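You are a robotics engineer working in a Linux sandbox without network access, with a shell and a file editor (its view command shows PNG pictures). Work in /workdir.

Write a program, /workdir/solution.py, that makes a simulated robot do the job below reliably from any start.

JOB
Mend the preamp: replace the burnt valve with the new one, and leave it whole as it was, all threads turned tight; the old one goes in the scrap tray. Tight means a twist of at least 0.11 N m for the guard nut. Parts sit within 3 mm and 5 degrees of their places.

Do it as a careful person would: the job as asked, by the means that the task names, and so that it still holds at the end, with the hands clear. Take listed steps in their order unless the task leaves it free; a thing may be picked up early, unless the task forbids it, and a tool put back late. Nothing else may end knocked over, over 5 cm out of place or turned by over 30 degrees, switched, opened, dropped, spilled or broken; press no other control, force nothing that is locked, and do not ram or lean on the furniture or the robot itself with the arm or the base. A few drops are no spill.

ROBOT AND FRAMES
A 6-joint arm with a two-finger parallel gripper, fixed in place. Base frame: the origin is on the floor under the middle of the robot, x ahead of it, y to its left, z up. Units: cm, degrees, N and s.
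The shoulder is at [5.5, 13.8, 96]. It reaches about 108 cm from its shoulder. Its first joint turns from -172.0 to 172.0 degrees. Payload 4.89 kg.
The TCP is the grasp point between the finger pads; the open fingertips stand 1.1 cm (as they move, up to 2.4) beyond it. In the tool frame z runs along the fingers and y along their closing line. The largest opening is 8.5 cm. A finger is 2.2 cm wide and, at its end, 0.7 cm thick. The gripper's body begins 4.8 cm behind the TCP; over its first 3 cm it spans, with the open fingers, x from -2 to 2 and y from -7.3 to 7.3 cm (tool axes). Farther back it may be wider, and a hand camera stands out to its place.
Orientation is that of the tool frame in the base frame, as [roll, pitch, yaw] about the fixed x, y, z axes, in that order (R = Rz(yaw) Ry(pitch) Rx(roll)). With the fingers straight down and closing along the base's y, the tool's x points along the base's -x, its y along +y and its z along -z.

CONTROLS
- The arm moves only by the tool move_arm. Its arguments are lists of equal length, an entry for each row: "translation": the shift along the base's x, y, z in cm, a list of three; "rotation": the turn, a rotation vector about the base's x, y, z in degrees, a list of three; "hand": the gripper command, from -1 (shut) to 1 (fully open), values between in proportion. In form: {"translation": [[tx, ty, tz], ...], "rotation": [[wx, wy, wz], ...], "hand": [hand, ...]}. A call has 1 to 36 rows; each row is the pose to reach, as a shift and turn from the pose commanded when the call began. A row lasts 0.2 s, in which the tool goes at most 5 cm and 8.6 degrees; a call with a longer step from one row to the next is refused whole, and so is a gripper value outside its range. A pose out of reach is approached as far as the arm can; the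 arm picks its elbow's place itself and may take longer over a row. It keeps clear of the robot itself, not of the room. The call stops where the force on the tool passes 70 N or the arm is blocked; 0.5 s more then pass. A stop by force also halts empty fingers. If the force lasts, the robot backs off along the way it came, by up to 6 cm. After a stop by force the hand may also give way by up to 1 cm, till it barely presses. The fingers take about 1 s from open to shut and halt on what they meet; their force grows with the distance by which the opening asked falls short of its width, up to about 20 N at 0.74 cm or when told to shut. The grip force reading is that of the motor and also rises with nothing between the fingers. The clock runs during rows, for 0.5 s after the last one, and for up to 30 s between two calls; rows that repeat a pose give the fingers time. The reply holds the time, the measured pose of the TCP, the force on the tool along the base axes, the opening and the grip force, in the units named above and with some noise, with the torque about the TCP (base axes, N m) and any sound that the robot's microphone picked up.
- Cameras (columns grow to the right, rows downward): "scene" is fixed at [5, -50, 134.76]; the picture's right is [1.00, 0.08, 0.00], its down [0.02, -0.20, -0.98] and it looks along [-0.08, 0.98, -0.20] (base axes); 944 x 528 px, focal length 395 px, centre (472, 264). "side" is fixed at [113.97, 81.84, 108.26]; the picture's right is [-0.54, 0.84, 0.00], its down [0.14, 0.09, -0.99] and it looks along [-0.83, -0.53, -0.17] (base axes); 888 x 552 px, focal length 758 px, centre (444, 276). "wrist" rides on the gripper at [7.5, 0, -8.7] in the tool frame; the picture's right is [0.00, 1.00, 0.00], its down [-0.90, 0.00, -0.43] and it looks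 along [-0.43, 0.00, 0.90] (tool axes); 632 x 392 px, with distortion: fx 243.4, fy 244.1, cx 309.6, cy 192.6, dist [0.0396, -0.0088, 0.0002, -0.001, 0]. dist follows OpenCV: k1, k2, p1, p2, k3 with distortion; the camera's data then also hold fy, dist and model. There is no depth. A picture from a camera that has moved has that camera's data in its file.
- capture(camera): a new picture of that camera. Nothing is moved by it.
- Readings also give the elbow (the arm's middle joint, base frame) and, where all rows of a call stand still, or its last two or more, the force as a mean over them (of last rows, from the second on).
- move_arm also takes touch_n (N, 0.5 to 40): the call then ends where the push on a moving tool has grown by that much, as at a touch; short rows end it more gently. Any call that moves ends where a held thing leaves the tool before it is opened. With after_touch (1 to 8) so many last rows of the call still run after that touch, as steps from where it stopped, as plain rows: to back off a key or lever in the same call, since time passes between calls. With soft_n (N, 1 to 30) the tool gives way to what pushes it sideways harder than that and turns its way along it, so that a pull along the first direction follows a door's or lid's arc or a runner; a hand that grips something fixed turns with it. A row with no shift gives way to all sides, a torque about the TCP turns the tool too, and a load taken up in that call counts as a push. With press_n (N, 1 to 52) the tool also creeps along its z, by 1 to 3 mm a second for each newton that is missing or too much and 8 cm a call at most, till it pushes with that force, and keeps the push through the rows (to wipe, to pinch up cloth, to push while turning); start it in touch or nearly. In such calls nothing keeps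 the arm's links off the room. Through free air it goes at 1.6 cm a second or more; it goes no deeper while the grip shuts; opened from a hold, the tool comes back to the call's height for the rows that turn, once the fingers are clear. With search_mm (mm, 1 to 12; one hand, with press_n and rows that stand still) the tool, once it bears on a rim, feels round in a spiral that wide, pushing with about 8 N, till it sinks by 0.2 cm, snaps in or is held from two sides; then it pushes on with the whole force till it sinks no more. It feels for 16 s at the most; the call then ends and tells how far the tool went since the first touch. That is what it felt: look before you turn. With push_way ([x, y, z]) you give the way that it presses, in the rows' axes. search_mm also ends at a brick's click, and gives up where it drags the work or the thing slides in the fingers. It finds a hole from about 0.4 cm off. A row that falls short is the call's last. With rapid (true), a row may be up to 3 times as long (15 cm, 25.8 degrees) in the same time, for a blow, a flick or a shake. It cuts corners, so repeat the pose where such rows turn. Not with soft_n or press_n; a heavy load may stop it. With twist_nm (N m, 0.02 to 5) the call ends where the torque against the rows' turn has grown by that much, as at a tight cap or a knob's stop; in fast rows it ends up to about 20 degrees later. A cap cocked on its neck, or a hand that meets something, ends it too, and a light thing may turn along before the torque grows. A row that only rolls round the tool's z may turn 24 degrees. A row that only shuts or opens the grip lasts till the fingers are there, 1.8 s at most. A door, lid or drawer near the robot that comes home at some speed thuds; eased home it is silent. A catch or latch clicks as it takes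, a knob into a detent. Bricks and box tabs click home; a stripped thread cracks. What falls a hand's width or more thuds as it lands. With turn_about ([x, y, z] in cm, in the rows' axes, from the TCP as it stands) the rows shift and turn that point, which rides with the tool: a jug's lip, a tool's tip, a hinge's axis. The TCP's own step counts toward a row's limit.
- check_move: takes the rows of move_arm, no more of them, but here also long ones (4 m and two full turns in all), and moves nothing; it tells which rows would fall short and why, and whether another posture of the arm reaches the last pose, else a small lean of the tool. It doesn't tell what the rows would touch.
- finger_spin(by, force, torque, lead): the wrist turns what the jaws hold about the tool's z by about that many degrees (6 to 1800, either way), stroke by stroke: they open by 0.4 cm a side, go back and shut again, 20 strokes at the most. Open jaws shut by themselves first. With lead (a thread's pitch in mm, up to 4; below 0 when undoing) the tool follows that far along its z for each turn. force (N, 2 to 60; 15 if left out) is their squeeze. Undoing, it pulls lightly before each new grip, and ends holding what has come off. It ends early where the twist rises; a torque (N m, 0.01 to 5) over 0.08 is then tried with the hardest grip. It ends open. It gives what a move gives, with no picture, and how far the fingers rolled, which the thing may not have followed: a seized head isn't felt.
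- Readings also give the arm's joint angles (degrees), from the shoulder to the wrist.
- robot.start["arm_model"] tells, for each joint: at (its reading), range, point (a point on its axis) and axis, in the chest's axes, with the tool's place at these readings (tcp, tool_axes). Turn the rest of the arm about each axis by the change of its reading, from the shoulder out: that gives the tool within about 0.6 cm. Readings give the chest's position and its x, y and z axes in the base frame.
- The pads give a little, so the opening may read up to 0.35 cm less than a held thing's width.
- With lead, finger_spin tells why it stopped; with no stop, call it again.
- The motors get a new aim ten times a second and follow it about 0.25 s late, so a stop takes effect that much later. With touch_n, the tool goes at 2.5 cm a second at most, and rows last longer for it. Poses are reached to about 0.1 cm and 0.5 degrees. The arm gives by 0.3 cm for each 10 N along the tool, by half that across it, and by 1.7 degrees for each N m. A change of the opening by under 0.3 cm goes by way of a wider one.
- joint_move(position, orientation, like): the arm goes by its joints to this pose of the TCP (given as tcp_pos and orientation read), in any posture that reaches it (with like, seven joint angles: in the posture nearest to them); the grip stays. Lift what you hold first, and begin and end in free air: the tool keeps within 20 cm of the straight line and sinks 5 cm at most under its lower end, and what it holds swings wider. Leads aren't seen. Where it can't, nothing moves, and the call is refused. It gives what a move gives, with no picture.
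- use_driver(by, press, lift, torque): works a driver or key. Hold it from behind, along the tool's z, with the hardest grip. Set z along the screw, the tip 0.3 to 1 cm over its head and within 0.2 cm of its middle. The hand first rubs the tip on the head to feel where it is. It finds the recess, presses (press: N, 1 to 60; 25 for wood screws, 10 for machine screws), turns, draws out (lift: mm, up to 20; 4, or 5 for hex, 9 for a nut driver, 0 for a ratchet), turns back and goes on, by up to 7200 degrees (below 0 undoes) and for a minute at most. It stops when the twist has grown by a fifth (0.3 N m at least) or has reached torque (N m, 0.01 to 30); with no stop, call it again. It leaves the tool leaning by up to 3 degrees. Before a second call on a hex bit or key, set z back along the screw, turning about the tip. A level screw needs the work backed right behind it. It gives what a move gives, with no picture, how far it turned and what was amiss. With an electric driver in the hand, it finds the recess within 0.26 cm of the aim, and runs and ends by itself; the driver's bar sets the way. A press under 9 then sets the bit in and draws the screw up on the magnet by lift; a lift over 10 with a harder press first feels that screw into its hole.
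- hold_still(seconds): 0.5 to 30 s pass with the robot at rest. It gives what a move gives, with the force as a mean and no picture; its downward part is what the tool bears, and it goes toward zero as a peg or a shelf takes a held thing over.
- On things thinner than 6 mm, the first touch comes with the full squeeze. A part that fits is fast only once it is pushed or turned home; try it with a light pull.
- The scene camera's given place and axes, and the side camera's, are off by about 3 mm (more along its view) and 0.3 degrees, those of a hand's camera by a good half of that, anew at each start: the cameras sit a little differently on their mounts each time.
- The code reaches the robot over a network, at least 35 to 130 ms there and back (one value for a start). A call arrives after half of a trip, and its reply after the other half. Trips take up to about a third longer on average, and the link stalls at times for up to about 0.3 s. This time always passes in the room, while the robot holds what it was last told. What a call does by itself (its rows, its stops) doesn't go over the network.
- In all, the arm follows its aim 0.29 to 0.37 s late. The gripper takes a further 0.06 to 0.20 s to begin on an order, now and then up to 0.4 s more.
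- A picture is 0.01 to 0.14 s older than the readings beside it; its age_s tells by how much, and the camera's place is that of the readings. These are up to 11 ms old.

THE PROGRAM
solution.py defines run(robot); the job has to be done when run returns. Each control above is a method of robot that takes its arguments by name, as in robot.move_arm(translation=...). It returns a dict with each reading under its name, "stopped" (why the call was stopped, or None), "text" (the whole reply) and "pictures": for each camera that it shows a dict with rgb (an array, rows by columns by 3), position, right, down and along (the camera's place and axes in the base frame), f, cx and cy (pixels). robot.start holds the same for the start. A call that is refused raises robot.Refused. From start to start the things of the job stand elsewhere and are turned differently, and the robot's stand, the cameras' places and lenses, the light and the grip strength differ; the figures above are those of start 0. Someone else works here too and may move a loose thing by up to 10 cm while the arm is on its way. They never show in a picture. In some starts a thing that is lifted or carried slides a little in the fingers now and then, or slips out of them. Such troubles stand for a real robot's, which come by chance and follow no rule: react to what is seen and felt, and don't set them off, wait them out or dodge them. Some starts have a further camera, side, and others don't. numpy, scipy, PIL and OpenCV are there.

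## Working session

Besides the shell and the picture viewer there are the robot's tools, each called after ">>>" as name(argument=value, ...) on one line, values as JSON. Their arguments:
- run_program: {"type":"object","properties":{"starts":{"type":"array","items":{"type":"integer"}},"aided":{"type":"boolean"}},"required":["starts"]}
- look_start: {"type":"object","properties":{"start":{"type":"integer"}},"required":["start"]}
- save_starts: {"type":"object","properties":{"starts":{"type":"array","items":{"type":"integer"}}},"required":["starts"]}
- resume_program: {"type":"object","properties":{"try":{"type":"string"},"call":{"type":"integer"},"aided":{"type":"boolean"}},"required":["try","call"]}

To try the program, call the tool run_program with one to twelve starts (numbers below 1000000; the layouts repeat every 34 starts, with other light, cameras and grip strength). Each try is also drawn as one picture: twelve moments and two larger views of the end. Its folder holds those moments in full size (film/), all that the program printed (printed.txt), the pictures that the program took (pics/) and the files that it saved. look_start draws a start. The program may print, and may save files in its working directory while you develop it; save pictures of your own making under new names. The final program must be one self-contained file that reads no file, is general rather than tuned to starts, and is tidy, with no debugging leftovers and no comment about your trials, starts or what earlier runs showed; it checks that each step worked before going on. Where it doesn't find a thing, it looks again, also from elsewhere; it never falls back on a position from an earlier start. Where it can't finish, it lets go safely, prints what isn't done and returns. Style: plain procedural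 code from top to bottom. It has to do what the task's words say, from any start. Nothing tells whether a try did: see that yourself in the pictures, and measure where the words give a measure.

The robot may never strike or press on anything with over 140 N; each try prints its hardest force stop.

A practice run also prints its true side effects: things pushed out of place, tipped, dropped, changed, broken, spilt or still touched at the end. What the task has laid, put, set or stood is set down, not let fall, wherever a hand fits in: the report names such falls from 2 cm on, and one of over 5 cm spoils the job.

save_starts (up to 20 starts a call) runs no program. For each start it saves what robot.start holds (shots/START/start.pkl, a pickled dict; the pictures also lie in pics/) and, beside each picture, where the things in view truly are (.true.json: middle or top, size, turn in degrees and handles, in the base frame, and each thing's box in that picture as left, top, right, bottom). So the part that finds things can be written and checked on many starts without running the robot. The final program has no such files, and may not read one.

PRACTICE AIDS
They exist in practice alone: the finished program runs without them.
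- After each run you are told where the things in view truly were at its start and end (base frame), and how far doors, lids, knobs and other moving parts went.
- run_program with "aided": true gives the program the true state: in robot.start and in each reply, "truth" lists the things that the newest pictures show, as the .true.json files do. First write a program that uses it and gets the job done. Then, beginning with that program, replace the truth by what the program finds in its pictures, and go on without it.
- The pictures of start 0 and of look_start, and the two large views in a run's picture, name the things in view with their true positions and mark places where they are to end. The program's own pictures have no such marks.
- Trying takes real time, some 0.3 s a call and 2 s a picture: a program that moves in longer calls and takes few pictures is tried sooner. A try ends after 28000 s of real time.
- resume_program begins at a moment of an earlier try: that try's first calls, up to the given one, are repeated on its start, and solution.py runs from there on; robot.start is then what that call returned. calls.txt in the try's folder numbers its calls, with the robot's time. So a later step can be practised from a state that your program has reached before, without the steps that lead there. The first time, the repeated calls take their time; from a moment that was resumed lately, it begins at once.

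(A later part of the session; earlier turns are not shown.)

```bash
cd /workdir && sed -n 130,200p src/20_arm.py; sed -n 1,25p src/50_hold.py; cat src/30_see.py src/35_look.py
```

```text
    return follow(straight(S["p"] if p is None else np.array(p, float), S["R"] if R is None else R, step), rest, **stops)


def fingers(width):
    """Set the opening (0 grips) and return the opening that is reached."""
    S["width"] = width
    return send([(S["p"], S["R"])] * 3)["opening"]


def settle(point, R, offset=np.zeros(3), tolerance=0.04):
    """Bring a point of the tool frame to a place, trimming the command till the measured pose agrees."""
    move(point - R @ offset, R, step=1, rest=1)
    for _ in range(6):
        at, axes = measured()
        miss, twist = point - at - axes @ offset, turn_vector(R @ axes.T)
        if np.linalg.norm(miss[:2]) < tolerance and abs(miss[2]) < 0.12 and np.linalg.norm(twist) < 0.5:
            return
        trim = turn(0.5 * twist)
        move(S["p"] + 0.7 * miss - (trim @ axes - axes) @ offset, trim @ S["R"], rest=1)


def load_depth():
    return S["foot"] @ S["upright"] @ -UP + SLIDE if S["load"] else 0


def safe_height():
    """Lowest height of the TCP at which the hand and its load pass over the preamp."""
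    return S["bench"] + NUT_TOP + 1.2 + max(2.4, load_depth())


def rise():
    if S["p"][2] < safe_height() - 0.3:
        move([*S["p"][:2], safe_height()], step=1.5)


def carry(p, R, rest):
    """Take the load gently to the point above p, no higher than it takes to clear what is, or may be, below."""
    poses = [(S["p"], S["R"])] + straight(np.r_[p[:2], S["p"][2]], R, step=1)
    known = height_map(2)
    tops = np.where(known > 0, known, np.float32(NUT_TOP) * (1 - S["was bare"])).clip(0.8)
    sole = level_grid(-load_depth() * UP, radius_of(S["load"]), radius_of(S["load"]) / 2).reshape(-1, 3)
    need = []
    for at, axes in poses:
        points = np.vstack([hand_points(PARTS[kind(S["load"])]["width"]) @ axes.T, sole])
        need.append(min(safe_height(), S["bench"] + 1.2 + (on_map(tops, (within_reach(at, axes) + points)[None]) - points[:, 2]).max()))
    need = np.maximum(need, [S["p"][2]] + [0] * (len(poses) - 2) + [p[2]])
    need = np.minimum(np.maximum.accumulate(need), np.maximum.accumulate(need[::-1])[::-1])
    need = (need - 1.5 * np.abs(np.subtract.outer(range(len(need)), range(len(need))))).max(1)
    lift = straight(np.r_[S["p"][:2], need[0]], S["R"], step=1.5)
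    follow(lift + [(np.r_[at[:2], z], axes) for (at, axes), z in zip(poses[1:], need[1:])], rest)


def travel(p, R, rest=0):
    """Cross over to the point above p; the empty hand goes at a safe height."""
    if S["load"]:
        return carry(p, R, rest)
    rise()
    move([*p[:2], max(safe_height(), p[2])], R, rest=rest)


def descend(p, step=0.6, touch_n=4):
    """Go down to p, plumb as far as reach allows; whether something was touched on the way."""
    top = np.r_[p[:2], S["p"][2]]
    while top[2] > p[2] and posture(top, S["R"])[0] < 0.1:
        top[2] -= 0.25
    if top[2] < S["p"][2] and move(top, step=step, touch_n=touch_n):
        return True
    return move(p, step=step, touch_n=touch_n)


# ---------------------------------------------------------------- handling parts

def grip_pose(name, foot, yaw, lean):
    """The tool pose that has the middle of the pads on a part's axis."""
    R = pointing(yaw, lean)
    return foot[:3] + (PARTS[kind(name)]["grip"] - 1.4) * UP - 1.4 * R[:, 2], R


def wrist_points(p, R):
    """Points on the axes of the wrist's housings and of the forearm's end."""
    ahead, across, _ = spin_z(posture(p, R)[1]).T
    centre = p - S["hand"] * R[:, 2]
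    corner = centre + S["wrist"] * unit(np.cross(across, R[:, 2]))
    return np.array([centre, (centre + corner) / 2] + [corner - a * across - b * ahead for a, b in
                                                       ((0, 0), (5, 0), (10, 0), (15, 0), (14, 6), (14, 12), (14, 18))])


def clearance(points, foot):
    """Least distance from points to the known things, save those that the part at this foot stands on or is."""
    least = np.inf
    for name, pose in WHERE.items():
        local, own = ((q - pose[:3]) @ spin_z(pose[3]) for q in (points, foot[:3]))
        for low, high in solids(shape_of(name)):
            if (own[:2] < low[:2]).any() or (own[:2] > high[:2]).any():

# ---------------------------------------------------------------- measuring in pictures

def camera(pic):
    """Corrected place and axes of the camera that took a picture."""
    R = np.array([pic["right"], pic["down"], pic["along"]]).T
    return pic["position"] + R @ MOUNT[:3], R @ turn(MOUNT[3:])


def project(pic, points):
    place, R = camera(pic)
    q = (points - place) @ R
    x, y = (q[..., k] / np.maximum(q[..., 2], 0.1) for k in (0, 1))
    k1, k2, p1, p2, k3 = pic["dist"]
    s = np.minimum(x * x + y * y, 4)
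    gain = 1 + s * (k1 + s * (k2 + s * k3))
    return np.stack([pic["f"] * (x * gain + 2 * p1 * x * y + p2 * (s + 2 * x * x)) + pic["cx"],
                     pic["fy"] * (y * gain + 2 * p2 * x * y + p1 * (s + 2 * y * y)) + pic["cy"]], -1)


def ray(pic, uv):
    """Direction of sight through a pixel, scaled to drop by one."""
    xy = (np.array(uv) - [pic["cx"], pic["cy"]]) / [pic["f"], pic["fy"]]
    s = xy @ xy
    direction = camera(pic)[1] @ np.r_[xy / (1 + s * (pic["dist"][0] + s * pic["dist"][1])), 1]
    return direction / max(-direction[2], 0.05)


def sample(image, uv):
    flat = uv.reshape(len(uv), -1, 2).astype(np.float32)
    values = cv2.remap(image, flat[..., 0], flat[..., 1], cv2.INTER_LINEAR if image.ndim == 2 else cv2.INTER_CUBIC)
    return values.reshape(uv.shape[:-1] + image.shape[2:])


def eye_of(pic, pose):
    """The camera's place in a thing's own frame."""
    return (camera(pic)[0] - pose[:3]) @ spin_z(pose[3])


def in_sight(shape, eye, points, owner):
    """Which points are hidden by no piece of the shape, other than the one that they lie on."""
    seen = np.ones(len(points), bool)
    for index, (low, high) in enumerate(solids(shape)):
        ends = (np.array([low - [0.1, 0.1, -0.1], high + [0.1, 0.1, -0.1]])[:, None] - points) / (eye - points + 1e-9)
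        enter, leave = ends.min(0).max(1), ends.max(0).min(1)
        seen &= (owner == index) | (leave < np.maximum(enter, 0))
    return seen


def outline(shape, eye, feet=False):
    """Points, directions and tints of the edges that stand out when a shape is seen from the eye."""
    rims, pieces = [], []
    angle = np.arange(36) * np.pi / 18
    circle = np.stack([np.cos(angle), np.sin(angle), 0 * angle], 1)
    for x0, x1, y0, y1, z0, z1, radius, _ in shape["boxes"]:
        gap = min(0.25, (x1 - x0) / 10)
        xs, ys = (np.arange(low + 1.6 * gap, high - 1.4 * gap, gap) for low, high in ((x0, x1), (y0, y1)))
        rim = np.array([(x, y, z1, 0, n, 0, radius) for x in xs for y, n in ((y0, -1), (y1, 1))]
                       + [(x, y, z1, n, 0, 0, min(radius, 0.25)) for y in ys for x, n in ((x0, -1), (x1, 1))])
        rims.append((rim[:, :3], rim[:, 3:6], z0, rim[:, 6:]))
    for x, y, r, z0, z1, radius in shape["rounds"]:
        rims.append(([x, y, z1] + r * circle, circle, z0, radius))
    for index, (points, normals, z0, radius) in enumerate(rims):
        facing = ((eye - points) * normals).sum(1)
        sight = (eye[2] - points[:, 2:]) * normals - facing[:, None] * UP
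        rounded = points + radius * (sight / np.linalg.norm(sight, axis=1, keepdims=True) - normals - UP)
        pieces.append((index, rounded[facing < 0], normals[facing < 0]))
        if feet:
            pieces.append((index, (points * [1, 1, 0] + z0 * UP)[facing > 0], normals[facing > 0]))
    pieces += [(-1, [x, y, z] + r * circle[::3], circle[::3]) for x, y, r, z in shape["holes"]]
    owner = np.concatenate([np.full(len(points), index) for index, points, _ in pieces])
    points, normals = (np.vstack([piece[k] for piece in pieces]) for k in (1, 2))
    seen = in_sight(shape, eye, points, owner)
    tints = np.array([box[7] for box in shape["boxes"]] + [0] * (len(shape["rounds"]) + 1))
    return points[seen], np.cross(UP, normals[seen]), tints[owner[seen]]


def edges(pic, points, directions, tints, reach):
    """For each model point: the nearest clear edge in the picture, its normal and a weight. Shadows count for little."""
    uv = project(pic, points)
    along = project(pic, points + 0.01 * directions) - uv
    along /= np.linalg.norm(along, axis=1, keepdims=True) + 1e-9
    normal = along[:, ::-1] * [1, -1]
    offset = np.arange(-reach - 1, reach + 1.01, 0.25)
    grid = uv[:, None, None] + offset[:, None, None] * normal[:, None, None] + np.array([[-1.2], [0], [1.2]]) * along[:, None, None]
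    light = sample(pic["light"], grid).mean(2)
    change = light[:, 4:] - light[:, :-4]
    change = np.linalg.norm(change - 0.75 * (change @ pic["hue"])[..., None] * pic["hue"], axis=2)
    change *= 250 / (np.linalg.norm(light, axis=2).mean(1, keepdims=True) + 0.005) ** 0.55
    before, peak, after, offset = change[:, :-2], change[:, 1:-1], change[:, 2:], offset[3:-3]
    redness = sample(pic["tones"], grid).mean(2)[..., 0]
    valid = (peak >= before) & (peak > after) & (tints[:, None] * (redness[:, 6:] - redness[:, :-6]) >= 0)
    merit = np.where(valid, np.sqrt(peak), 0) * np.exp(-0.5 * (offset / reach) ** 2)
    best = np.arange(len(uv)), merit.argmax(1)
    a, b, c = before[best], peak[best], after[best]
    shift = offset[best[1]] + 0.125 * np.clip((a - c) / np.minimum(a - 2 * b + c, -1e-6), -2, 2)
    return uv + shift[:, None] * normal, normal, np.clip((b - 2) / 4, 0, 1) * (merit[best] > 0)


def fit(pics, shape, pose, free=(0, 1, 3), reaches=(5, 3, 2, 1.5), mount=False, feet=False):
    """Fit a shape's pose, and the camera's mounting if asked, to the pictures.

    Also gives a merit: the geometric mean of the shares of lengthwise and of crosswise edges that are met.
    """
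    pose, free = np.array(pose, float), list(free)
    for reach in reaches:
        found, lengthwise = [], []
        for pic in pics:
            points, directions, tints = outline(shape, eye_of(pic, pose), feet)
            clear = sample(pic["clear"], project(pic, placed(points, pose))[None])[0] > 0
            if clear.any():
                lengthwise += list(np.abs(directions[clear, 0]) > 0.7)
                points, directions = points[clear], directions[clear] @ spin_z(pose[3]).T
                found.append((pic, points, *edges(pic, placed(points, pose), directions, tints[clear], reach)))
        if len(lengthwise) < 12:
            return pose, 0.0
        weight = np.concatenate([item[4] for item in found])

        def misses(values):
            pose[free] = values[:len(free)]
            if mount:
                MOUNT[:] = values[len(free):]
            return np.concatenate([((project(pic, placed(points, pose)) - uv) * normal).sum(1) for pic, points, uv, normal, _ in found])

        start = np.r_[pose[free], MOUNT if mount else []]
        rest = np.r_[pose[free], np.zeros(6 * mount)]
        solution = least_squares(lambda change: np.r_[weight * misses(start + change), 0.5 * (start + change - rest)],
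                                 0 * start, loss="cauchy", f_scale=reach / 4, max_nfev=8)
        left = misses(start + solution.x)
    met, lengthwise = weight * (np.abs(left) < 0.7), np.array(lengthwise)
    return pose, np.sqrt(np.prod([np.r_[met[way], met.mean()].mean() for way in (lengthwise, ~lengthwise)]))


# ---------------------------------------------------------------- taking pictures

def corners(low, high):
    return np.array(list(product(*zip(low, high))), float)


def develop(pic, clear):
    """Add to a picture its linear light, its tones against the bench's wood, and the mask of what is in clear view."""
    rgb = pic["rgb"].astype(np.float32) + 4
    red, green, blue = np.log(cv2.GaussianBlur(rgb, (0, 0), 0.8)).transpose(2, 0, 1)
    tones = np.dstack([red - green, green - blue, green])
    wood = (clear > 0) & (np.abs(tones[..., 0] - 0.26) < 0.18) & (np.abs(tones[..., 1] - 0.58) < 0.3)
    if wood.sum() > 2000:
        S["wood"] = np.median(tones[wood & (green >= np.median(green[wood]))], 0)
    hue = unit(np.exp(2.2 * np.array([S["wood"][0], 0, -S["wood"][1]])))
    return dict(pic, clear=clear, tones=tones - S["wood"], hue=hue, light=cv2.GaussianBlur((rgb / 255) ** 2.2, (0, 0), 0.6))


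def coloured(pic, colour):
    low, high = np.array(COLOURS[colour]).T
    return (((pic["tones"] > low) & (pic["tones"] < high)).all(2) & (pic["clear"] > 0)).astype(np.float32)


def bare_bench(pic):
    """A map of where a picture shows plain wood."""
    shade = cv2.GaussianBlur(np.log(pic["rgb"][..., 1].astype(np.float32) + 4), (0, 0), 0.7)
    dy, dx = np.gradient(shade)
    xx, xy, yy = (cv2.GaussianBlur(term, (0, 0), 3) for term in (dx * dx, dx * dy, dy * dy))
    speckle = np.sqrt(np.maximum((xx + yy) / 2 - np.hypot((xx - yy) / 2, xy), 0))
    plain = cv2.medianBlur((coloured(pic, "wood") * (speckle < 0.008)).astype(np.uint8), 5)
    return sample(plain, project(pic, bench_grid()))


def look(wanted=None):
    """A picture from the wrist, with a mask over the hand, its load and the things that may hide the wanted one."""
    pic = S["robot"].capture(camera="wrist")["pictures"]["wrist"]
    (at, axes), opening = measured(), S["reading"]["opening"]
    hulls = [at + corners(*box) @ axes.T for box in hand_solids(opening, opening)[:5]]
    if S["load"] not in (None, wanted):
        hulls += [at + (S["foot"] + corners(*box) @ S["upright"].T) @ axes.T for box in solids(shape_of(S["load"]))]
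    if wanted is None or wanted not in ("preamp", S["load"]):
        hulls += [placed(corners(*box), WHERE[name]) for name in set(WHERE) - {wanted} for box in solids(shape_of(name))]
    clear = np.ones(pic["rgb"].shape[:2], np.uint8)
    for hull in hulls:
        cv2.fillConvexPoly(clear, cv2.convexHull(np.clip(project(pic, hull), -5000, 5000).astype(np.int32)), 0)
    pic = develop(pic, cv2.erode(clear, np.ones((7, 7)), borderValue=0))
    if "middle" in S:
        S["was bare"] = np.maximum(S["was bare"], cv2.dilate(bare_bench(pic), np.ones((3, 3))))
    return pic


def viewpoint(target, yaws, ahead, height):
    """The tool pose that puts the target that far to the camera's side, at the first of the yaws that reach allows."""
    choices = []
    for rank, yaw in enumerate(yaws):
        R = pointing(yaw)
        wish = np.r_[target[:2], max(safe_height(), S["bench"] + height)] - ahead * R[:, 0]
        p = within_reach(wish + 0.3 * outward(wish), R) - 0.3 * outward(wish)
        off = (wish - p) @ R
        choices.append((0.4 * rank + abs(off[0]) + 0.3 * abs(off[1]) + 100 * (not reachable(p, R, 0)), rank, p, R))
    return min(choices)[2:]


def look_at(name, target, yaws, ahead=7.5, height=0.0):
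    travel(*viewpoint(target, yaws, ahead, height), rest=2)
    return look(name)


def heading():
    """The tool's present yaw, followed by ever more different ones."""
    return tilt_and_yaw(S["p"], S["R"])[1] + np.array([0, 30, -30, 60, -60, 90, -90, 120, -120, 150, -150, 180])


def look_outs(name):
    """Pictures of the bench from high up, from one place after another."""
    if not S["load"] and S["width"] < 8.5:
        fingers(8.5)
    for bearing, distance in ((35, 76), (15, 70), (55, 70), (35, 60), (45, 80), (-10, 66)):
        place = S["base"] + spin_z(bearing) @ [distance, 0, 14]
        move([*S["p"][:2], max(S["p"][2], place[2] - 8)], step=2.5)
        move(place, pointing(bearing), rest=2)
        yield look(name)
```

```bash
cd /workdir && cat src/40_find.py; cat dev/log.py; cat ed.py
```

```text
# ---------------------------------------------------------------- finding things

def share(pic, colour, points, pose):
    """Of these points of a thing that are in clear view, the part that shows this colour; a half if none is in view."""
    uv = project(pic, placed(np.array(points, float), pose))[None]
    return (sample(coloured(pic, colour), uv).sum() + 1) / (sample(pic["clear"], uv).sum() + 2) if len(points) else 0.5


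def patches(pic, name, ground, count=3):
    """Poses at which a patch of the thing's colour and size shows in a picture, with their scores."""
    colour, length, width, height, middle = LOOKS[kind(name)]
    cell = min(0.3, width / 8)
    place, R = camera(pic)
    drop = place[2] - S["bench"] - ground - height
    grid = level_grid(place + drop * (R[:, 2] * [0.6, 0.6, 0] - UP), min(1.2 * drop, 50), cell)
    mask = sample(coloured(pic, colour), project(pic, grid))
    if name in LIES and not ground:
        mask *= on_map(np.maximum(S["was bare"], (height_map(2) > 0) & (height_map(0) == 0)), grid)
    stamp = level_grid(np.zeros(3), cell * np.ceil((np.hypot(length, width) / 2 + 1) / cell), cell)
    yaws, scores = np.arange(0, 180, 6) if length != width else [0], []
    for yaw in yaws:
        x, y, _ = np.abs(stamp @ spin_z(yaw)).transpose(2, 0, 1)
        beyond = np.maximum(x - length / 2, y - width / 2) if length != width else np.hypot(x, y) - width / 2
        inside, band = beyond < 0, (beyond > 0) & (beyond < 1)
        kernel = np.float32(inside / inside.sum() - band / band.sum())
        scores.append(cv2.filter2D(mask, -1, kernel, borderType=cv2.BORDER_CONSTANT))
    score, best, poses = np.max(scores, 0), np.argmax(scores, 0), []
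    for _ in range(count):
        at = np.unravel_index(score.argmax(), score.shape)
        if score[at] < 0.15:
            break
        for yaw in yaws[best[at]] + np.array([0, 180] if middle.any() else [0]):
            poses.append((score[at], np.r_[grid[at] - height * UP - spin_z(yaw) @ middle, yaw]))
        score[np.linalg.norm(grid - grid[at], axis=2) < width] = 0
    return poses


def closed_preamps(pic):
    """Poses of the closed preamp, with their merit, from each two brass spots that could be its nuts."""
    mask = cv2.morphologyEx(coloured(pic, "brass").astype(np.uint8), cv2.MORPH_CLOSE, np.ones((3, 3)))
    _, _, stats, centres = cv2.connectedComponentsWithStats(mask)
    spots = [ray(pic, centres[k]) for k in np.argsort(-stats[:, 4])[1:15] if stats[k, 4] >= 8]
    lid = [(x, y, GUARD_TOP) for x in (-1.5, 0, 1.5) for y in (-1.5, 0, 1.5)]
    deck = [(x, y, CHASSIS_TOP) for x in range(-11, 5) for y in (-3.3, 3.3)]
    found = []
    for a, b in permutations(spots, 2):
        drop = 2 * STUD_X / np.linalg.norm(b - a)
        foot = camera(pic)[0] + drop * (a + b) / 2 - (NUT_TOP - 0.2) * UP
        pose = np.r_[foot, np.degrees(np.arctan2(b[1] - a[1], b[0] - a[0]))]
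        if 10 < drop < 70 and share(pic, "dark", lid, pose) > 0.6:
            pose, merit = fit([pic], shape_of("preamp"), pose, free=(0, 1, 2, 3), reaches=(3, 2, 1.5))
            found.append((merit + share(pic, "red", deck, pose), pose))
    return found


def right_way_round(pic, name, pose):
    """A penalty for taking one end of the holder or the preamp for the other."""
    if name == "holder":
        angle = np.arange(24) * np.pi / 12
        ring = np.stack([HOLE_SPACING + 1.05 * np.cos(angle), 1.05 * np.sin(angle), HOLDER_TOP + 0 * angle], 1)
        return -sample(pic["tones"], project(pic, placed(ring, pose))[None])[0].std(0).sum()
    if name == "preamp":
        return -share(pic, "red", [(x, y, 8) for x in (-10, -9, -8) for y in (-1, 0, 1)], pose)
    return 0.0


def colour_met(pics, name, pose):
    """The share of a thing's face that shows its colour."""
    colour, length, width, height, middle = LOOKS[kind(name)]
    face = middle + level_grid(UP, 0.44, 0.04).reshape(-1, 3) * [length, width, height]
    return np.mean([share(pic, colour, face[in_sight(shape_of(name), eye_of(pic, pose), face, 0)], pose) for pic in pics])


def measure(pics, name, pose, reaches=(5, 3, 2, 1.5)):
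    return fit(pics, shape_of(name), pose, free=(0, 1) if is_round(name) else (0, 1, 3), reaches=reaches)


def best(fits):
    return max(fits, key=lambda item: item[1])


def refine(pics, name, pose):
    """The best of the fits that start from a pose, from a rough fit, and from small changes of that."""
    rough, _ = measure(pics, name, pose, reaches=(8, 5, 3))
    nudges = [(0, 0, 0), (0, 0.2, 0), (0, -0.2, 0), (0, 0, 1.2), (0, 0, -1.2)] + [(x, 0, 0) for x in (-0.9, -0.55, -0.2, 0.2, 0.55, 0.9)]
    starts = [np.r_[placed(np.array([x, y, 0]), rough), rough[3] + yaw] for x, y, yaw in nudges]
    fits = [measure(pics, name, start, reaches=(3, 2, 1.5)) for start in (pose, *starts)]
    return max(fits, key=lambda item: item[1] + (colour_met(pics, name, item[0]) if LIES.get(name) else 0))


def sightings(pic, name, ground=0.0):
    """Poses at which a picture seems to show a thing, with their scores, the likeliest first."""
    found = []
    for score, pose in patches(pic, name, ground):
        pose, merit = measure([pic], name, pose, reaches=(6, 4, 2, 1.5))
        if merit > 0.3 or score > 0.7 and name in LIES:
            found.append((score + merit + right_way_round(pic, name, pose), pose))
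    return sorted(found, key=lambda item: -item[0])


def is_there(pics, name, pose, merit):
    """Whether a fitted pose agrees with the pictures in its edges and its colour; less is asked at a thing's known place."""
    met = colour_met(pics, name, pose)
    if name in WHERE and np.linalg.norm(pose[:2] - WHERE[name][:2]) < 0.8 and merit > 0.36 and met > 0.58:
        return True
    if kind(name) == "lying burnt valve":
        cap = level_grid(UP, 1, 0.25).reshape(-1, 3) * [0.25, 0.4, 1.6] + [2.3, 0, 0]
        return merit > 0.22 and met > 0.55 and max(share(pics[0], "glass", cap * [end, 1, 1], pose) for end in (1, -1)) > 0.5
    distinct = name in ("preamp", "shield") or "valve" in name or name in LIES and (name != "guard" or pose[2] < S["bench"] + 2)
    by_edges = merit > 0.56 and met > 0.35 and name != "preamp"
    return by_edges or distinct and met > 0.65 and merit > (0.36 if kind(name) == "valve" else 0.42)


def inspect(name, pose, yaws):
    """Measure a thing from close above the pose; None if it is not there."""
    for _ in range(2):
        if name == "preamp":
            pics = [look_at(name, pose, pose[3] + np.array([90, -90, 60, -60, 120, -120]), 6.5, 18),
                    look_at(name, pose, pose[3] + np.array([0, 180]), 5.5, 18)]
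        else:
            pics = [look_at(name, placed(LOOKS[kind(name)][4], pose), yaws)]
        found, merit = refine(pics, name, pose)
        if name == "holder":
            other = np.r_[placed(np.array([HOLE_SPACING, 0, 0]), found), found[3] + 180]
            if right_way_round(pics[0], name, other) > right_way_round(pics[0], name, found):
                found, merit = refine(pics, name, other)
        if not is_there(pics, name, found, merit):
            return None
        if np.linalg.norm(found[:2] - pose[:2]) < 1.5:
            break
        pose = found
    return found


def overviews(name, last):
    """Pictures in which to seek a thing: round its last place first, if it has one."""
    if last is not None:
        for turned in (0, 90, 180):
            yield look_at(name, last, heading() + turned, ahead=5, height=28)
    yield from look_outs(name)


def locate(name, yaws=None):
    """Bring a thing's pose up to date; if it is not at its last place, seek it.

    The preamp's pose is first measured from many sides, so it is kept while later pictures agree with it.
    """
    yaws = heading() if yaws is None else yaws
    last = WHERE.get(name)
    found = None if last is None else inspect(name, last, yaws)
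    views, tried = overviews(name, last), []
    while found is None:
        pic = next(views, None)
        if pic is None:
            raise Lost(name) if name in SEATS else GiveUp(f"the {name} was not found")
        seen = [pose for _, pose in sightings(pic, name) if last is None or np.linalg.norm(pose[:2] - last[:2]) < 25]
        for pose in [pose for pose in seen if name != "preamp" or abs(wrap(pose[3] - last[3])) < 90][:2]:
            if found is None and sum(np.linalg.norm(pose[:2] - old[:2]) < 2 for old in tried) < 2:
                tried.append(pose)
                found = inspect(name, pose, yaws)
    if name in SEATS:
        found[3] = last[3] + wrap(found[3] - last[3], 180)
    if name == "preamp":
        play = 0.2 if "guard" in FITTED else 0.1
        if np.linalg.norm(found[:2] - last[:2]) < play and abs(wrap(found[3] - last[3])) < 1:
            found = last
    WHERE[name] = found
    return found


def tries_at(pose):
    return sum(np.linalg.norm(pose[:2] - old[:2]) < 2.5 for old in VAIN)


def doubt(name, pose):
    """What speaks against a fallen part's pose: another part or thing there, a raised or missing ground, and tries in vain."""
    _, length, width, _, _ = LOOKS[kind(name)]
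    ground, built = pose[2] - S["bench"], height_map(0)
    borne = on_map(np.float32(np.abs(built - ground) < 0.3), level_grid(pose[:3], 0.6, 0.3)).max() > 0.5
    within = on_map(built, placed(level_grid(np.zeros(3), 0.35, 0.07) * [length, width, 0], pose))
    others = [seat(part) for part in FITTED | {"new valve"}] + [WHERE[part] for part in WHERE if part in SEATS]
    taken = any(np.linalg.norm((pose - other)[:2]) < 1.3 and abs(pose[2] - other[2]) < 3 for other in others)
    if taken or not borne or name in ("shield", "guard") and abs(ground - HOLDER_TOP) < 0.3:
        return np.inf
    raised = (ground > 0.5) * (0.6 if kind(name) == "lying burnt valve" else 0.3)
    return raised + 0.5 * (within.max() > ground + 1.5) + 0.3 * max(0, tries_at(pose) - 1)


def fallen_sightings(pic, name, spot, radius):
    """Sightings within reach and near a spot of a part in any way that it can lie, the likeliest first."""
    found = []
    for way in [None] + [way for way in TOPPLED if name.endswith(way.split(" ", 1)[1])]:
        LIES[name] = way
        for ground in (0, HOLDER_TOP, CHASSIS_TOP, GUARD_TOP)[:3 + ("guard" in FITTED)]:
            for score, pose in sightings(pic, name, ground):
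                far = np.linalg.norm(pose[:2] - spot[:2])
                if far < radius and np.linalg.norm((pose[:3] - S["base"])[:2]) < 100:
                    found.append((score - 0.02 * far - doubt(name, pose), way, pose))
    return sorted([item for item in found if item[0] > -0.3], key=lambda item: -item[0])


def confirmed(pic, name, spot):
    """The ways and poses of a fallen part that a close picture bears out, the likeliest first."""
    found = []
    for _, LIES[name], pose in fallen_sightings(pic, name, spot, 4)[:4]:
        pose, merit = refine([pic], name, pose)
        if is_there([pic], name, pose, merit):
            found.append((merit + colour_met([pic], name, pose) - doubt(name, pose), LIES[name], pose))
    return [item[1:] for item in sorted(found, key=lambda item: -item[0]) if item[0] > 0.5]


def upside_down(name, pose):
    """Whether a standing shield, seen aslant, lacks the hole in its top, or a standing guard lets the shut fingers in."""
    if name == "shield":
        pic = look_at("preamp", pose, heading(), ahead=2)
        return fit([pic], dict(shape_of(name), rounds=[]), pose, free=(0, 1), reaches=(3, 1.5))[1] < 0.6
    fingers(0)
    travel(*viewpoint(pose, pose[3] + np.array([0, 180]), 0, 0))
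    touched = descend(pose[:3] + 8 * UP, step=0.3, touch_n=2)
    rise()
    return not touched


def cap_first(pic, pose):
    """The pose of the lying new valve, pointing to the end with the mirror cap, which shows the stronger contrasts."""
    end = level_grid(UP, 1, 0.1).reshape(-1, 3) * [0.5, 0.7, 1.6] + [1.7, 0, 0]
    return max((pose, pose + [0, 0, 0, 180]), key=lambda way: sample(pic["tones"], project(pic, placed(end, way))[None])[0].std(0).sum())


def find_fallen(name, spot):
    """Seek a part round a spot and note how it lies; its pose, pointing as nearly as it can like the spot's.

    Weak sightings wait till the spot has been seen from all round.
    """
    tried, seen = [], []
    for looks, pic in enumerate(overviews("preamp", spot)):
        seen = sorted(seen + fallen_sightings(pic, name, spot, 35), key=lambda item: -item[0])
        for _ in range(4):
            if not seen or looks < 2 and seen[0][0] < 0.95:
                break
            rough = seen.pop(0)[2]
            if sum(np.linalg.norm(rough[:2] - old[:2]) < 2 for old in tried) > 2:
                continue
            close = look_at("preamp", rough, heading() + 90 * len(tried), height=rough[2] - S["bench"] + 14)
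            tried.append(rough)
            for LIES[name], pose in confirmed(close, name, rough)[:1]:
                pose[3] = spot[3] + (0 if is_round(name) else wrap(pose[3] - spot[3], 180))
                if kind(name) in ("guard", "shield", "inverted guard", "inverted shield"):
                    LIES[name] = "inverted " + name if upside_down(name, pose) else None
                return cap_first(close, pose) if kind(name) == "lying new valve" else pose
    raise GiveUp(f"the {name} was not found after it fell")


def still_there(name):
    """Whether a thing has stayed at its place, seen from where the hand is."""
    pose, merit = measure([look(name)], name, WHERE[name], reaches=(3, 2, 1.5))
    return merit > 0.35 and np.linalg.norm(pose[:2] - WHERE[name][:2]) < 0.4


def in_tray():
    """Whether the burnt valve shows against the blue inside of the tray."""
    pose = locate("tray")
    inside = level_grid(UP, 1, 0.05).reshape(-1, 3) * [3.8, 2.8, 1.5]
    return share(look_at("tray", pose, heading(), ahead=1), "warm", inside, pose) > 0.025


def find_preamp():
    """Find the closed preamp, learn the bench's height from it, and true up the camera's mounting on it."""
    for pic in look_outs("preamp"):
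        merit, pose = max(closed_preamps(pic), key=lambda item: item[0], default=(0, None))
        if merit < 0.95:
            continue
        S["bench"] = pose[2] + 1
        pics = [look_at("preamp", pose, pose[3] + np.array([90, -90]), ahead=6, height=27)]
        merit, pose = max(closed_preamps(pics[0]), key=lambda item: item[0], default=(0, None))
        if merit < 0.95:
            continue
        S["bench"] = pose[2] + 0.5
        for yaw, ahead, height in ((180, 4, 25), (180, 3, 0), (135, 4, 18), (90, 7.5, 0), (45, 4, 18), (0, 4, 25), (0, 3, 0)):
            pics.append(look_at("preamp", pose, pose[3] + yaw + np.array([0, 180]), ahead, height))
        shape = shape_of("preamp")
        pose, _ = fit(pics, shape, pose, reaches=(8, 6, 4, 3), mount=True)
        if min(fit([pic], shape, pose, reaches=(1.5,))[1] for pic in pics) < 0.4:
            MOUNT[:] = 0
            continue
        fingers(0)
        travel(pose[:3], S["R"])
        if move(pose[:3] + (GUARD_TOP + 1.2) * UP, step=0.15, touch_n=2):
            pose[2] = S["bench"] = measured()[0][2] - 2.4 - GUARD_TOP
            WHERE["preamp"], _ = fit(pics, shape, pose, reaches=(6, 4, 3, 2, 1.5, 1.5), mount=True)
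        rise()
        fingers(8.5)
        if "preamp" in WHERE:
            S.update({"middle": WHERE["preamp"][:3], "was bare": 0})
            return
    raise GiveUp("the preamp was not found")


# ---- dev logging
import pickle, sys, time
np.set_printoptions(precision=2, suppress=True, linewidth=200)
_LOG = open('log.txt', 'w'); _T = {}; _K = {}
def L(*a):
    print(f"{S['reading']['t']:7.1f}", *a, file=_LOG, flush=True)
def _f(v):
    if isinstance(v, dict): return 'pic'
    if isinstance(v, (list, tuple)): return '[' + ' '.join(_f(x) for x in v[:6]) + ']'
    if isinstance(v, np.ndarray): return 'R' if v.ndim > 1 else str(v[:6])
    return f'{v:.2f}' if isinstance(v, float) else str(v)
def _wrap(name, args=True):
    fn = globals()[name]
    def w(*a, **k):
        S['depth'] = S.get('depth', 0) + 1
        try: r = fn(*a, **k)
        finally: S['depth'] -= 1
        L('  ' * S['depth'] + name, *(map(_f, a[:1] if not args else a)), '->', _f(r)); return r
    globals()[name] = w
for _n in 'confirmed locate still_there straddle take_up set_down free_place feel_in seen_on_seat unscrew tighten retrieve find_preamp is_there find_fallen upside_down tip_over bring_out in_tray centre work_place drag'.split(): _wrap(_n)
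for _n in 'inspect choose_grip'.split(): _wrap(_n, False)
_look = look
def look(wanted=None):
    pic = _look(wanted); got = _C.last
    S['npic'] = S.get('npic', 0) + 1; tag = f"{S['npic']:03d}_{str(wanted).split()[-1]}"; truth = got.get('truth')
    pickle.dump(dict(pic={k: v for k, v in pic.items() if k not in ('light', 'tones')}, truth=truth, mount=MOUNT.copy(), where=dict(WHERE), fitted=set(FITTED), lies=dict(LIES), bench=S.get('bench'), wood=S['wood'], bare=np.packbits(np.asarray(S.get('was bare', 0)) > 0),
                     r={k: v for k, v in S['reading'].items() if k not in ('pictures', 'truth')}), open(tag + '.pkl', 'wb'))
    ex = ''
    at, axes = measured()
    for t in truth or []:
        c = np.array(t.get('centre', t.get('top', [0, 0, 0]))); n = t['name']
        if S['load'] and kind(S['load']) == n.split()[-1] and np.linalg.norm(c - at) < 4.5:
            ex += f" inhand {(c - at) @ axes} foot {S['foot']} tilt {t.get('tilt')}"
        elif n in ('valve preamp', 'valve holder', 'scrap tray', 'scrap'):
            if n in _K and np.linalg.norm(c - _K[n]) > .25: ex += f' MOVED {n} {_K[n]} {c}'
            _K[n] = c
    L('      pic', tag, ex)
    return pic
_note = note
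def note(r):
    _note(r); st = (r['stopped'] or '')[:90] if 'stopped' in r else ''
    if 'as much as was asked' in (r.get('stopped') or ''): st = 'TOUCH'
    if st or r.get('heard') or 'fingers rolled' in r:
        L('      *', st, r.get('heard', ''), r['tcp_pos'], r['orientation'], 'F', r['force'], 'w', r['opening'], r.get('fingers rolled', ''),
          ('foot ' + str(lead_shift())) if S.get('load') and np.linalg.norm(load_foot() - seat(S['load'])[:3]) < 7 else '')
    return r
_run = run
def run(robot):
    t0 = time.time()
    try: _run(robot)
    except Exception as e:
        import traceback; L('!!! CRASH', traceback.format_exc()); print('CRASH', repr(e))
    finally:
        L('END', MOUNT, S.get('bench')); print('t', S['reading']['t'], 'real', round(time.time() - t0))
_share = share
def share(pic, colour, points, pose):
    v = _share(pic, colour, points, pose)
    if {'is_there', 'in_tray','upside_down'} & set((sys._getframe(1).f_code.co_name, sys._getframe(2).f_code.co_name)): L('        share', colour, round(float(v), 2), len(points))
    return v
import os
class _Count:
    def __init__(s, rb): s.rb = rb; s.n = 0; s.Refused = rb.Refused; s.start = rb.start
    def __getattr__(s, k):
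        fn = getattr(s.rb, k)
        def w(*a, **kw):
            s.n += 1; s.last = fn(*a, **kw); return s.last
        return w
_RES = globals().get('_RES')
def _step(name):
    fn = globals()[name]
    def w(*a):
        global _RES
        key = (a[0].__name__ + ':' + a[1]) if a else name
        if _RES:
            if key != _RES[1]: return
            d = pickle.load(open(f'/workdir/{_RES[0]}/state_{key}.pk', 'rb')); _RES = None
            S.update(d['S']); WHERE.clear(); WHERE.update(d['W']); FITTED.clear(); FITTED.update(d['F']); MOUNT[:] = d['M']; LIES.update(d.get('LI', {})); _C.n = d['n']
        else:
            move()
        pickle.dump(dict(S={k: v for k, v in S.items() if k not in ('robot', 'reading', 'dbg', 'depth')}, W=WHERE, LI=LIES, F=FITTED, M=MOUNT, n=_C.n), open(f'state_{key}.pk', 'wb'))
        L('=== STEP', key, 'call', _C.n, 'real', round(time.time() - _T0))
        return fn(*a)
    globals()[name] = w
for _n in 'survey persist'.split(): _step(_n)
for _c in (GiveUp, Lost):
    _c.__init__ = lambda s, m: (L('!!!', type(s).__name__, m), Exception.__init__(s, m))[1]
_fs = follow_slide
def follow_slide(R):
    f = S['foot']; _fs(R); L('    follow_slide', f, S['foot'])
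_measure = measure
def measure(pics, name, pose, **k):
    r = _measure(pics, name, pose, **k)
    if sys._getframe(1).f_code.co_name in ('still_there', 'seen_on_seat'): L('        measure', name, r[0] - pose, round(float(r[1]), 2))
    return r
_refine = refine
def refine(pics, name, pose):
    r = _refine(pics, name, pose); L('        refine', name, r[0] - pose, round(float(r[1]), 2)); return r
_fsi = fallen_sightings
def fallen_sightings(pic, name, spot, radius):
    r = _fsi(pic, name, spot, radius)
    tr = [(t['centre'], t['yaw'], t['tilt']) for t in _C.last.get('truth') or [] if t['name'].split()[-1] == name.split()[-1] and np.linalg.norm(np.array(t['centre'][:2]) - spot[:2]) < 25 and (t['name'] == name or 'valve' not in name)]
    L('        fallen', [f'{s:.2f} {w} {p.round(1)}' for s, w, p in r[:4]], 'TRUE', tr); return r
_run2 = run
def run(robot):
    global _C, _T0
    _C = _Count(robot); _T0 = time.time()
    if 'arm_model' not in robot.start: robot.start.update({k: v for k, v in pickle.load(open('/workdir/shots/0/start.pkl', 'rb')).items() if k == 'arm_model'})
    _run2(_C)
def sub(f,a,b):
    f='/workdir/'+f; s=open(f).read(); assert s.count(a)==1,(f,a,s.count(a)); open(f,'w').write(s.replace(a,b))
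```

```bash
cd /workdir && ls runs/046_start26; sed -n 95,135p runs/046_start26/calls.txt | cut -c1-200; cat runs/046_start26/printed.txt; ls runs/046_start26/pics runs/046_start26/film; cat sm.py fl.py
```

```text
calls.txt
film
film.png
pics
printed.txt
solution.py
95 550.0 s move_arm
96 552.9 s move_arm
97 554.6 s move_arm
98 557.2 s move_arm
99 559.3 s move_arm
100 561.0 s move_arm
101 565.9 s move_arm
102 566.0 s capture
103 568.3 s move_arm
104 568.4 s capture
105 571.9 s move_arm
106 571.9 s capture
107 573.6 s move_arm
108 575.3 s move_arm
109 578.5 s move_arm
110 579.6 s move_arm
111 581.5 s move_arm
112 583.2 s move_arm
113 585.9 s move_arm
114 587.8 s move_arm
115 589.7 s move_arm
116 591.0 s move_arm
117 593.7 s move_arm
118 593.8 s capture
119 596.2 s move_arm
120 597.9 s move_arm
121 600.2 s move_arm
122 601.5 s move_arm
123 603.4 s move_arm
124 603.5 s capture
125 608.9 s move_arm
126 608.9 s capture
127 615.7 s move_arm
128 617.6 s move_arm
129 617.6 s capture
130 621.6 s move_arm
131 621.6 s capture
132 626.5 s move_arm
133 626.6 s capture
134 632.8 s move_arm
135 634.7 s move_arm
Stopped: the guard was not found after it fell. Not done: take off the guard; take off the shield; take off the burnt valve; put on the new valve; put on the shield; put on the guard; put on the inner nut; put on the outer nut.
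runs/046_start26/film:
00_0s.png
01_20s.png
02_39s.png
03_57s.png
04_75s.png
05_265s.png
06_294s.png
07_440s.png
08_568s.png
09_666s.png
10_787s.png
11_879s.png

runs/046_start26/pics:
000_scene.json
000_scene.png
000_side.json
000_side.png
000_wrist.json
000_wrist.png
003_wrist.json
003_wrist.png
006_wrist.json
006_wrist.png
008_wrist.json
008_wrist.png
011_wrist.json
011_wrist.png
013_wrist.json
013_wrist.png
015_wrist.json
015_wrist.png
018_wrist.json
018_wrist.png
020_wrist.json
020_wrist.png
022_wrist.json
022_wrist.png
033_wrist.json
033_wrist.png
036_wrist.json
036_wrist.png
040_wrist.json
040_wrist.png
042_wrist.json
042_wrist.png
046_wrist.json
046_wrist.png
049_wrist.json
049_wrist.png
051_wrist.json
051_wrist.png
075_wrist.json
075_wrist.png
079_wrist.json
079_wrist.png
082_wrist.json
082_wrist.png
084_wrist.json
084_wrist.png
104_wrist.json
104_wrist.png
124_wrist.json
124_wrist.png
127_wrist.json
127_wrist.png
129_wrist.json
129_wrist.png
141_wrist.json
141_wrist.png
148_wrist.json
148_wrist.png
150_wrist.json
150_wrist.png
153_wrist.json
153_wrist.png
155_wrist.json
155_wrist.png
157_wrist.json
157_wrist.png
161_wrist.json
161_wrist.png
165_wrist.json
165_wrist.png
168_wrist.json
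168_wrist.png
171_wrist.json
171_wrist.png
174_wrist.json
174_wrist.png
176_wrist.json
176_wrist.png
180_wrist.json
180_wrist.png
183_wrist.json
183_wrist.png
186_wrist.json
186_wrist.png
188_wrist.json
188_wrist.png
191_wrist.json
191_wrist.png
194_wrist.json
194_wrist.png
197_wrist.json
197_wrist.png
200_wrist.json
200_wrist.png
202_wrist.json
202_wrist.png
205_wrist.json
205_wrist.png
208_wrist.json
208_wrist.png
212_wrist.json
212_wrist.png
214_wrist.json
214_wrist.png
216_wrist.json
216_wrist.png
219_wrist.json
219_wrist.png
222_wrist.json
222_wrist.png
226_wrist.json
226_wrist.png
229_wrist.json
229_wrist.png
232_wrist.json
232_wrist.png
235_wrist.json
235_wrist.png
238_wrist.json
238_wrist.png
240_wrist.json
240_wrist.png
242_wrist.json
242_wrist.png
246_wrist.json
246_wrist.png
249_wrist.json
249_wrist.png
252_wrist.json
252_wrist.png
255_wrist.json
255_wrist.png
258_wrist.json
258_wrist.png
261_wrist.json
261_wrist.png
264_wrist.json
264_wrist.png
"""compact summary of runs"""
import sys,re,glob,numpy as np
for d in sys.argv[1:]:
    out=[]; cur=''
    for l in open(d+'/log.txt'):
        t=l.split()[0] if l.split() else ''
        if 'STEP' in l:
            out.append(cur); k=l.split('STEP')[1].split(' call')[0].strip(); cur=f" | {k.replace('take_off:','-').replace('put_on:','+').replace(' nut','').replace(' valve','')}"
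        elif '!!!' in l: cur+=f' [{t} '+l.split('!!!')[1].strip()[:60]+']'
        elif 'MOVED' in l: cur+=' '+l[l.index('MOVED'):].strip()
        elif 'follow_slide' in l:
            a,b=re.findall(r'\[(.*?)\]',l); cur+=f" s{float(b.split()[2])-float(a.split()[2]):+.2f}"
        elif 'TOUCH' in l and 'foot [' in l and '+' in cur[:5]:
            f=re.search(r'foot \[(.*?)\]',l).group(1).split(); cur+=f" {float(f[2]):.2f}".replace('0.','.')+('S' if 'snap' in l else '')+('P' if 'pop' in l else '')
        elif re.search(r'\*.*(thud|crack|pop)',l) and 'burnt' not in cur: cur+=f' <{t} '+re.search(r'thud|crack|pop',l).group(0)+'>'
        elif re.search(r'(straddle|take_up|set_down|still_there|seen_on_seat|feel_in) .*-> False',l): cur+=f' !{re.search("straddle|take_up|set_down|still_there|seen_on_seat|feel_in",l).group(0)}@{t}'
        elif re.search(r'inspect .*-> None',l): cur+=f' ?{l.split()[2]}@{t}'
        elif 'END' in l: cur+=f' END {t}'
    print(d[5:],''.join(out)+cur)
import sys,re
for d in sys.argv[1:]:
    print('#####',d); on=False; first=True
    for l in open(d+'/log.txt'):
        if '!!!' in l: on=True; first=True
        if 'STEP' in l: on=False
        if not on: continue
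        l=re.sub(r'\s+',' ',l.strip()).replace('[ ','[')
        if 'fallen [' in l:
            if first: print('       ',l[l.index('TRUE'):][:150]); first=False
        elif re.search(r'!!!|find_fallen|upside_down|tip_over|bring_out|in_tray|work_place|drag|-> False|retrieve',l) and 'is_there' not in l and 'Lost' not in l:
            l=re.sub(r'(find_fallen|tip_over|bring_out|upside_down|straddle|take_up|set_down|drag) .*->',r'\1',l).replace(' None',''); print('  ',l[:90]); first=first or bool(re.search('tip_over|bring_out|drag',l))
```

```bash
cd /workdir && cat > solution.py <<'E'
def run(robot):
    r = robot.start
    print({k: v for k, v in r.items() if k not in ('pictures', 'truth', 'arm_model')})
    r = robot.capture(camera="wrist")
    for t in r.get('truth', []): print(t)
    r = robot.capture(camera="scene")
    for t in r.get('truth', []): print(t)
    r = robot.capture(camera="side")
E
ls dev
```

```text
aided1.py
aided2.py
base.py
c1.py
drop.py
e1.py
e10.py
e11.py
e12.py
e13.py
e14.py
e15.py
e2.py
e3.py
e4.py
e5.py
e6.py
e7.py
e8.py
e9.py
log.py
pop.py
wander.py
x1.py
```

>>> resume_program(try="046_start26", call=115, aided=true)

```text
start 26: the program ran to its end; ended at 590 s after 3 calls; force stops 0; side effects: none; picture: runs/047_start26/film.png
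truly, at the start (base frame, cm): valve preamp middle [72.6, 41.4, 81.6], turned -20.0 degrees; valve shield middle [76.0, 40.6, 82.8], turned -20.0 degrees; valve guard middle [76.0, 40.6, 83.2], turned -20.0 degrees; new valve middle [83.4, 30.5, 79.2], turned -66.0 degrees; guard nut middle [72.6, 41.8, 87.1], turned -20.0 degrees; guard nut middle [79.4, 39.3, 87.1], turned -20.0 degrees; scrap top [63.8, 58.5, 76.4], turned -67.0 degrees
truly, at the end (base frame, cm): valve preamp middle [72.6, 41.4, 81.6], turned -20.0 degrees; valve shield middle [75.9, 40.5, 82.9], turned -19.0 degrees; valve guard middle [75.5, 40.3, 84.0], turned -27.0 degrees; new valve middle [83.4, 30.5, 79.2], turned -66.0 degrees; guard nut middle [69.5, 30.0, 76.6], turned -123.0 degrees; guard nut middle [53.9, 47.5, 76.6], turned 124.0 degrees; scrap top [63.8, 58.5, 76.4], turned -67.0 degrees; valve holder middle [85.4, 31.4, 76.6], turned -66.0 degrees; scrap tray middle [63.8, 58.5, 77.1], turned -67.0 degrees; pliers middle [77.6, 67.2, 76.8], turned -17.0 degrees; tool drawer middle [80.9, 36.4, 62.3], slid to 0.0 (shut 0.0, open 32.0); open pedal shell middle [98.6, 62.6, 77.8], turned -69.0 degrees; pedal circuit board middle [110.6, 54.1, 77.0], turned -41.0 degrees
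truly, parts that move: tool drawer slides from 0 (shut) to 320 (open) mm: 0 at the start, 0 to 0 on the way, 0 at the end; heat knob turns from 0 (shut) to 270 (open) degrees: 0 at the start, 0 to 0 on the way, 0 at the end; cleaning cupboard door turns from 0 (shut) to 100 (open) degrees: 0 at the start, 0 to 0 on the way, 0 at the end
 77.2]}
{'name': 'scrap tray', 'centre': [63.8, 58.5, 77.1], 'size': [9.5, 7.5, 2.2], 'yaw': -67.0, 'tilt': 0, 'foot_top_z': [76.0, 78.2]}
{'name': 'pliers', 'centre': [77.6, 67.2, 76.8], 'size': [17.3, 4.0, 1.6], 'yaw': -17.0, 'tilt': 1, 'foot_top_z': [75.8, 77.7], 'handles': [[74.0, 69.1, 76.7]]}
{'name': 'tool drawer', 'centre': [80.9, 36.4, 62.3], 'handles': [[67.0, 22.4, 66.0]], 'moves': 'slides', 'axis': [-0.71, -0.71, 0.0], 'now': 0.0, 'shut_open': [0.0, 32.0]}
{'name': 'open pedal shell', 'centre': [98.6, 62.6, 77.8], 'size': [6.6, 12.0, 3.6], 'yaw': -69.0, 'tilt': 0, 'foot_top_z': [76.0, 79.6]}
{'name': 'pedal circuit board', 'centre': [110.6, 54.1, 77.0], 'size': [9.0, 6.0, 2.0], 'yaw': -41.0, 'tilt': 0, 'foot_top_z': [76.0, 78.0]}
{'name': 'valve preamp', 'centre': [72.6, 41.4, 81.6], 'size': [17.0, 8.8, 11.3], 'yaw': -20.0, 'tilt': 0, 'foot_top_z': [76.0, 87.3]}
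{'name': 'valve shield', 'centre': [75.9, 40.5, 82.9], 'size': [2.9, 2.9, 5.8], 'yaw': -19.0, 'tilt': 3, 'foot_top_z': [79.9, 85.9]}
{'name': 'valve guard', 'centre': [75.5, 40.3, 84.0], 'size': [9.2, 4.8, 6.6], 'yaw': -27.0, 'tilt': 19, 'foot_top_z': [80.0, 88.1]}
{'name': 'new valve', 'centre': [83.4, 30.5, 79.2], 'size': [2.1, 2.1, 5.2], 'yaw': -66.0, 'tilt': 0, 'foot_top_z': [76.6, 81.8]}
{'name': 'guard nut', 'centre': [69.5, 30.0, 76.6], 'size': [1.7, 1.7, 1.2], 'yaw': -123.0, 'tilt': 0, 'foot_top_z': [76.0, 77.2]}
{'name': 'guard nut', 'centre': [53.9, 47.5, 76.6], 'size': [1.7, 1.7, 1.2], 'yaw': 124.0, 'tilt': 0, 'foot_top_z': [76.0, 77.2]}
{'name': 'scrap', 'top': [63.8, 58.5, 76.4], 'size': [8.9, 6.9], 'yaw': -67.0}
{'name': 'valve holder', 'centre': [85.4, 31.4, 76.6], 'size': [3.6, 8.0, 1.2], 'yaw': -66.0, 'tilt': 0, 'foot_top_z': [76.0, 77.2]}
{'name': 'scrap tray', 'centre': [63.8, 58.5, 77.1], 'size': [9.5, 7.5, 2.2], 'yaw': -67.0, 'tilt': 0, 'foot_top_z': [76.0, 78.2]}
{'name': 'pliers', 'centre': [77.6, 67.2, 76.8], 'size': [17.3, 4.0, 1.6], 'yaw': -17.0, 'tilt': 1, 'foot_top_z': [75.8, 77.7], 'handles': [[74.0, 69.1, 76.7]]}
{'name': 'tool drawer', 'centre': [80.9, 36.4, 62.3], 'handles': [[67.0, 22.4, 66.0]], 'moves': 'slides', 'axis': [-0.71, -0.71, 0.0], 'now': 0.0, 'shut_open': [0.0, 32.0]}
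{'name': 'open pedal shell', 'centre': [98.6, 62.6, 77.8], 'size': [6.6, 12.0, 3.6], 'yaw': -69.0, 'tilt': 0, 'foot_top_z': [76.0, 79.6]}
{'name': 'pedal circuit board', 'centre': [110.6, 54.1, 77.0], 'size': [9.0, 6.0, 2.0], 'yaw': -41.0, 'tilt': 0, 'foot_top_z': [76.0, 78.0]}
```

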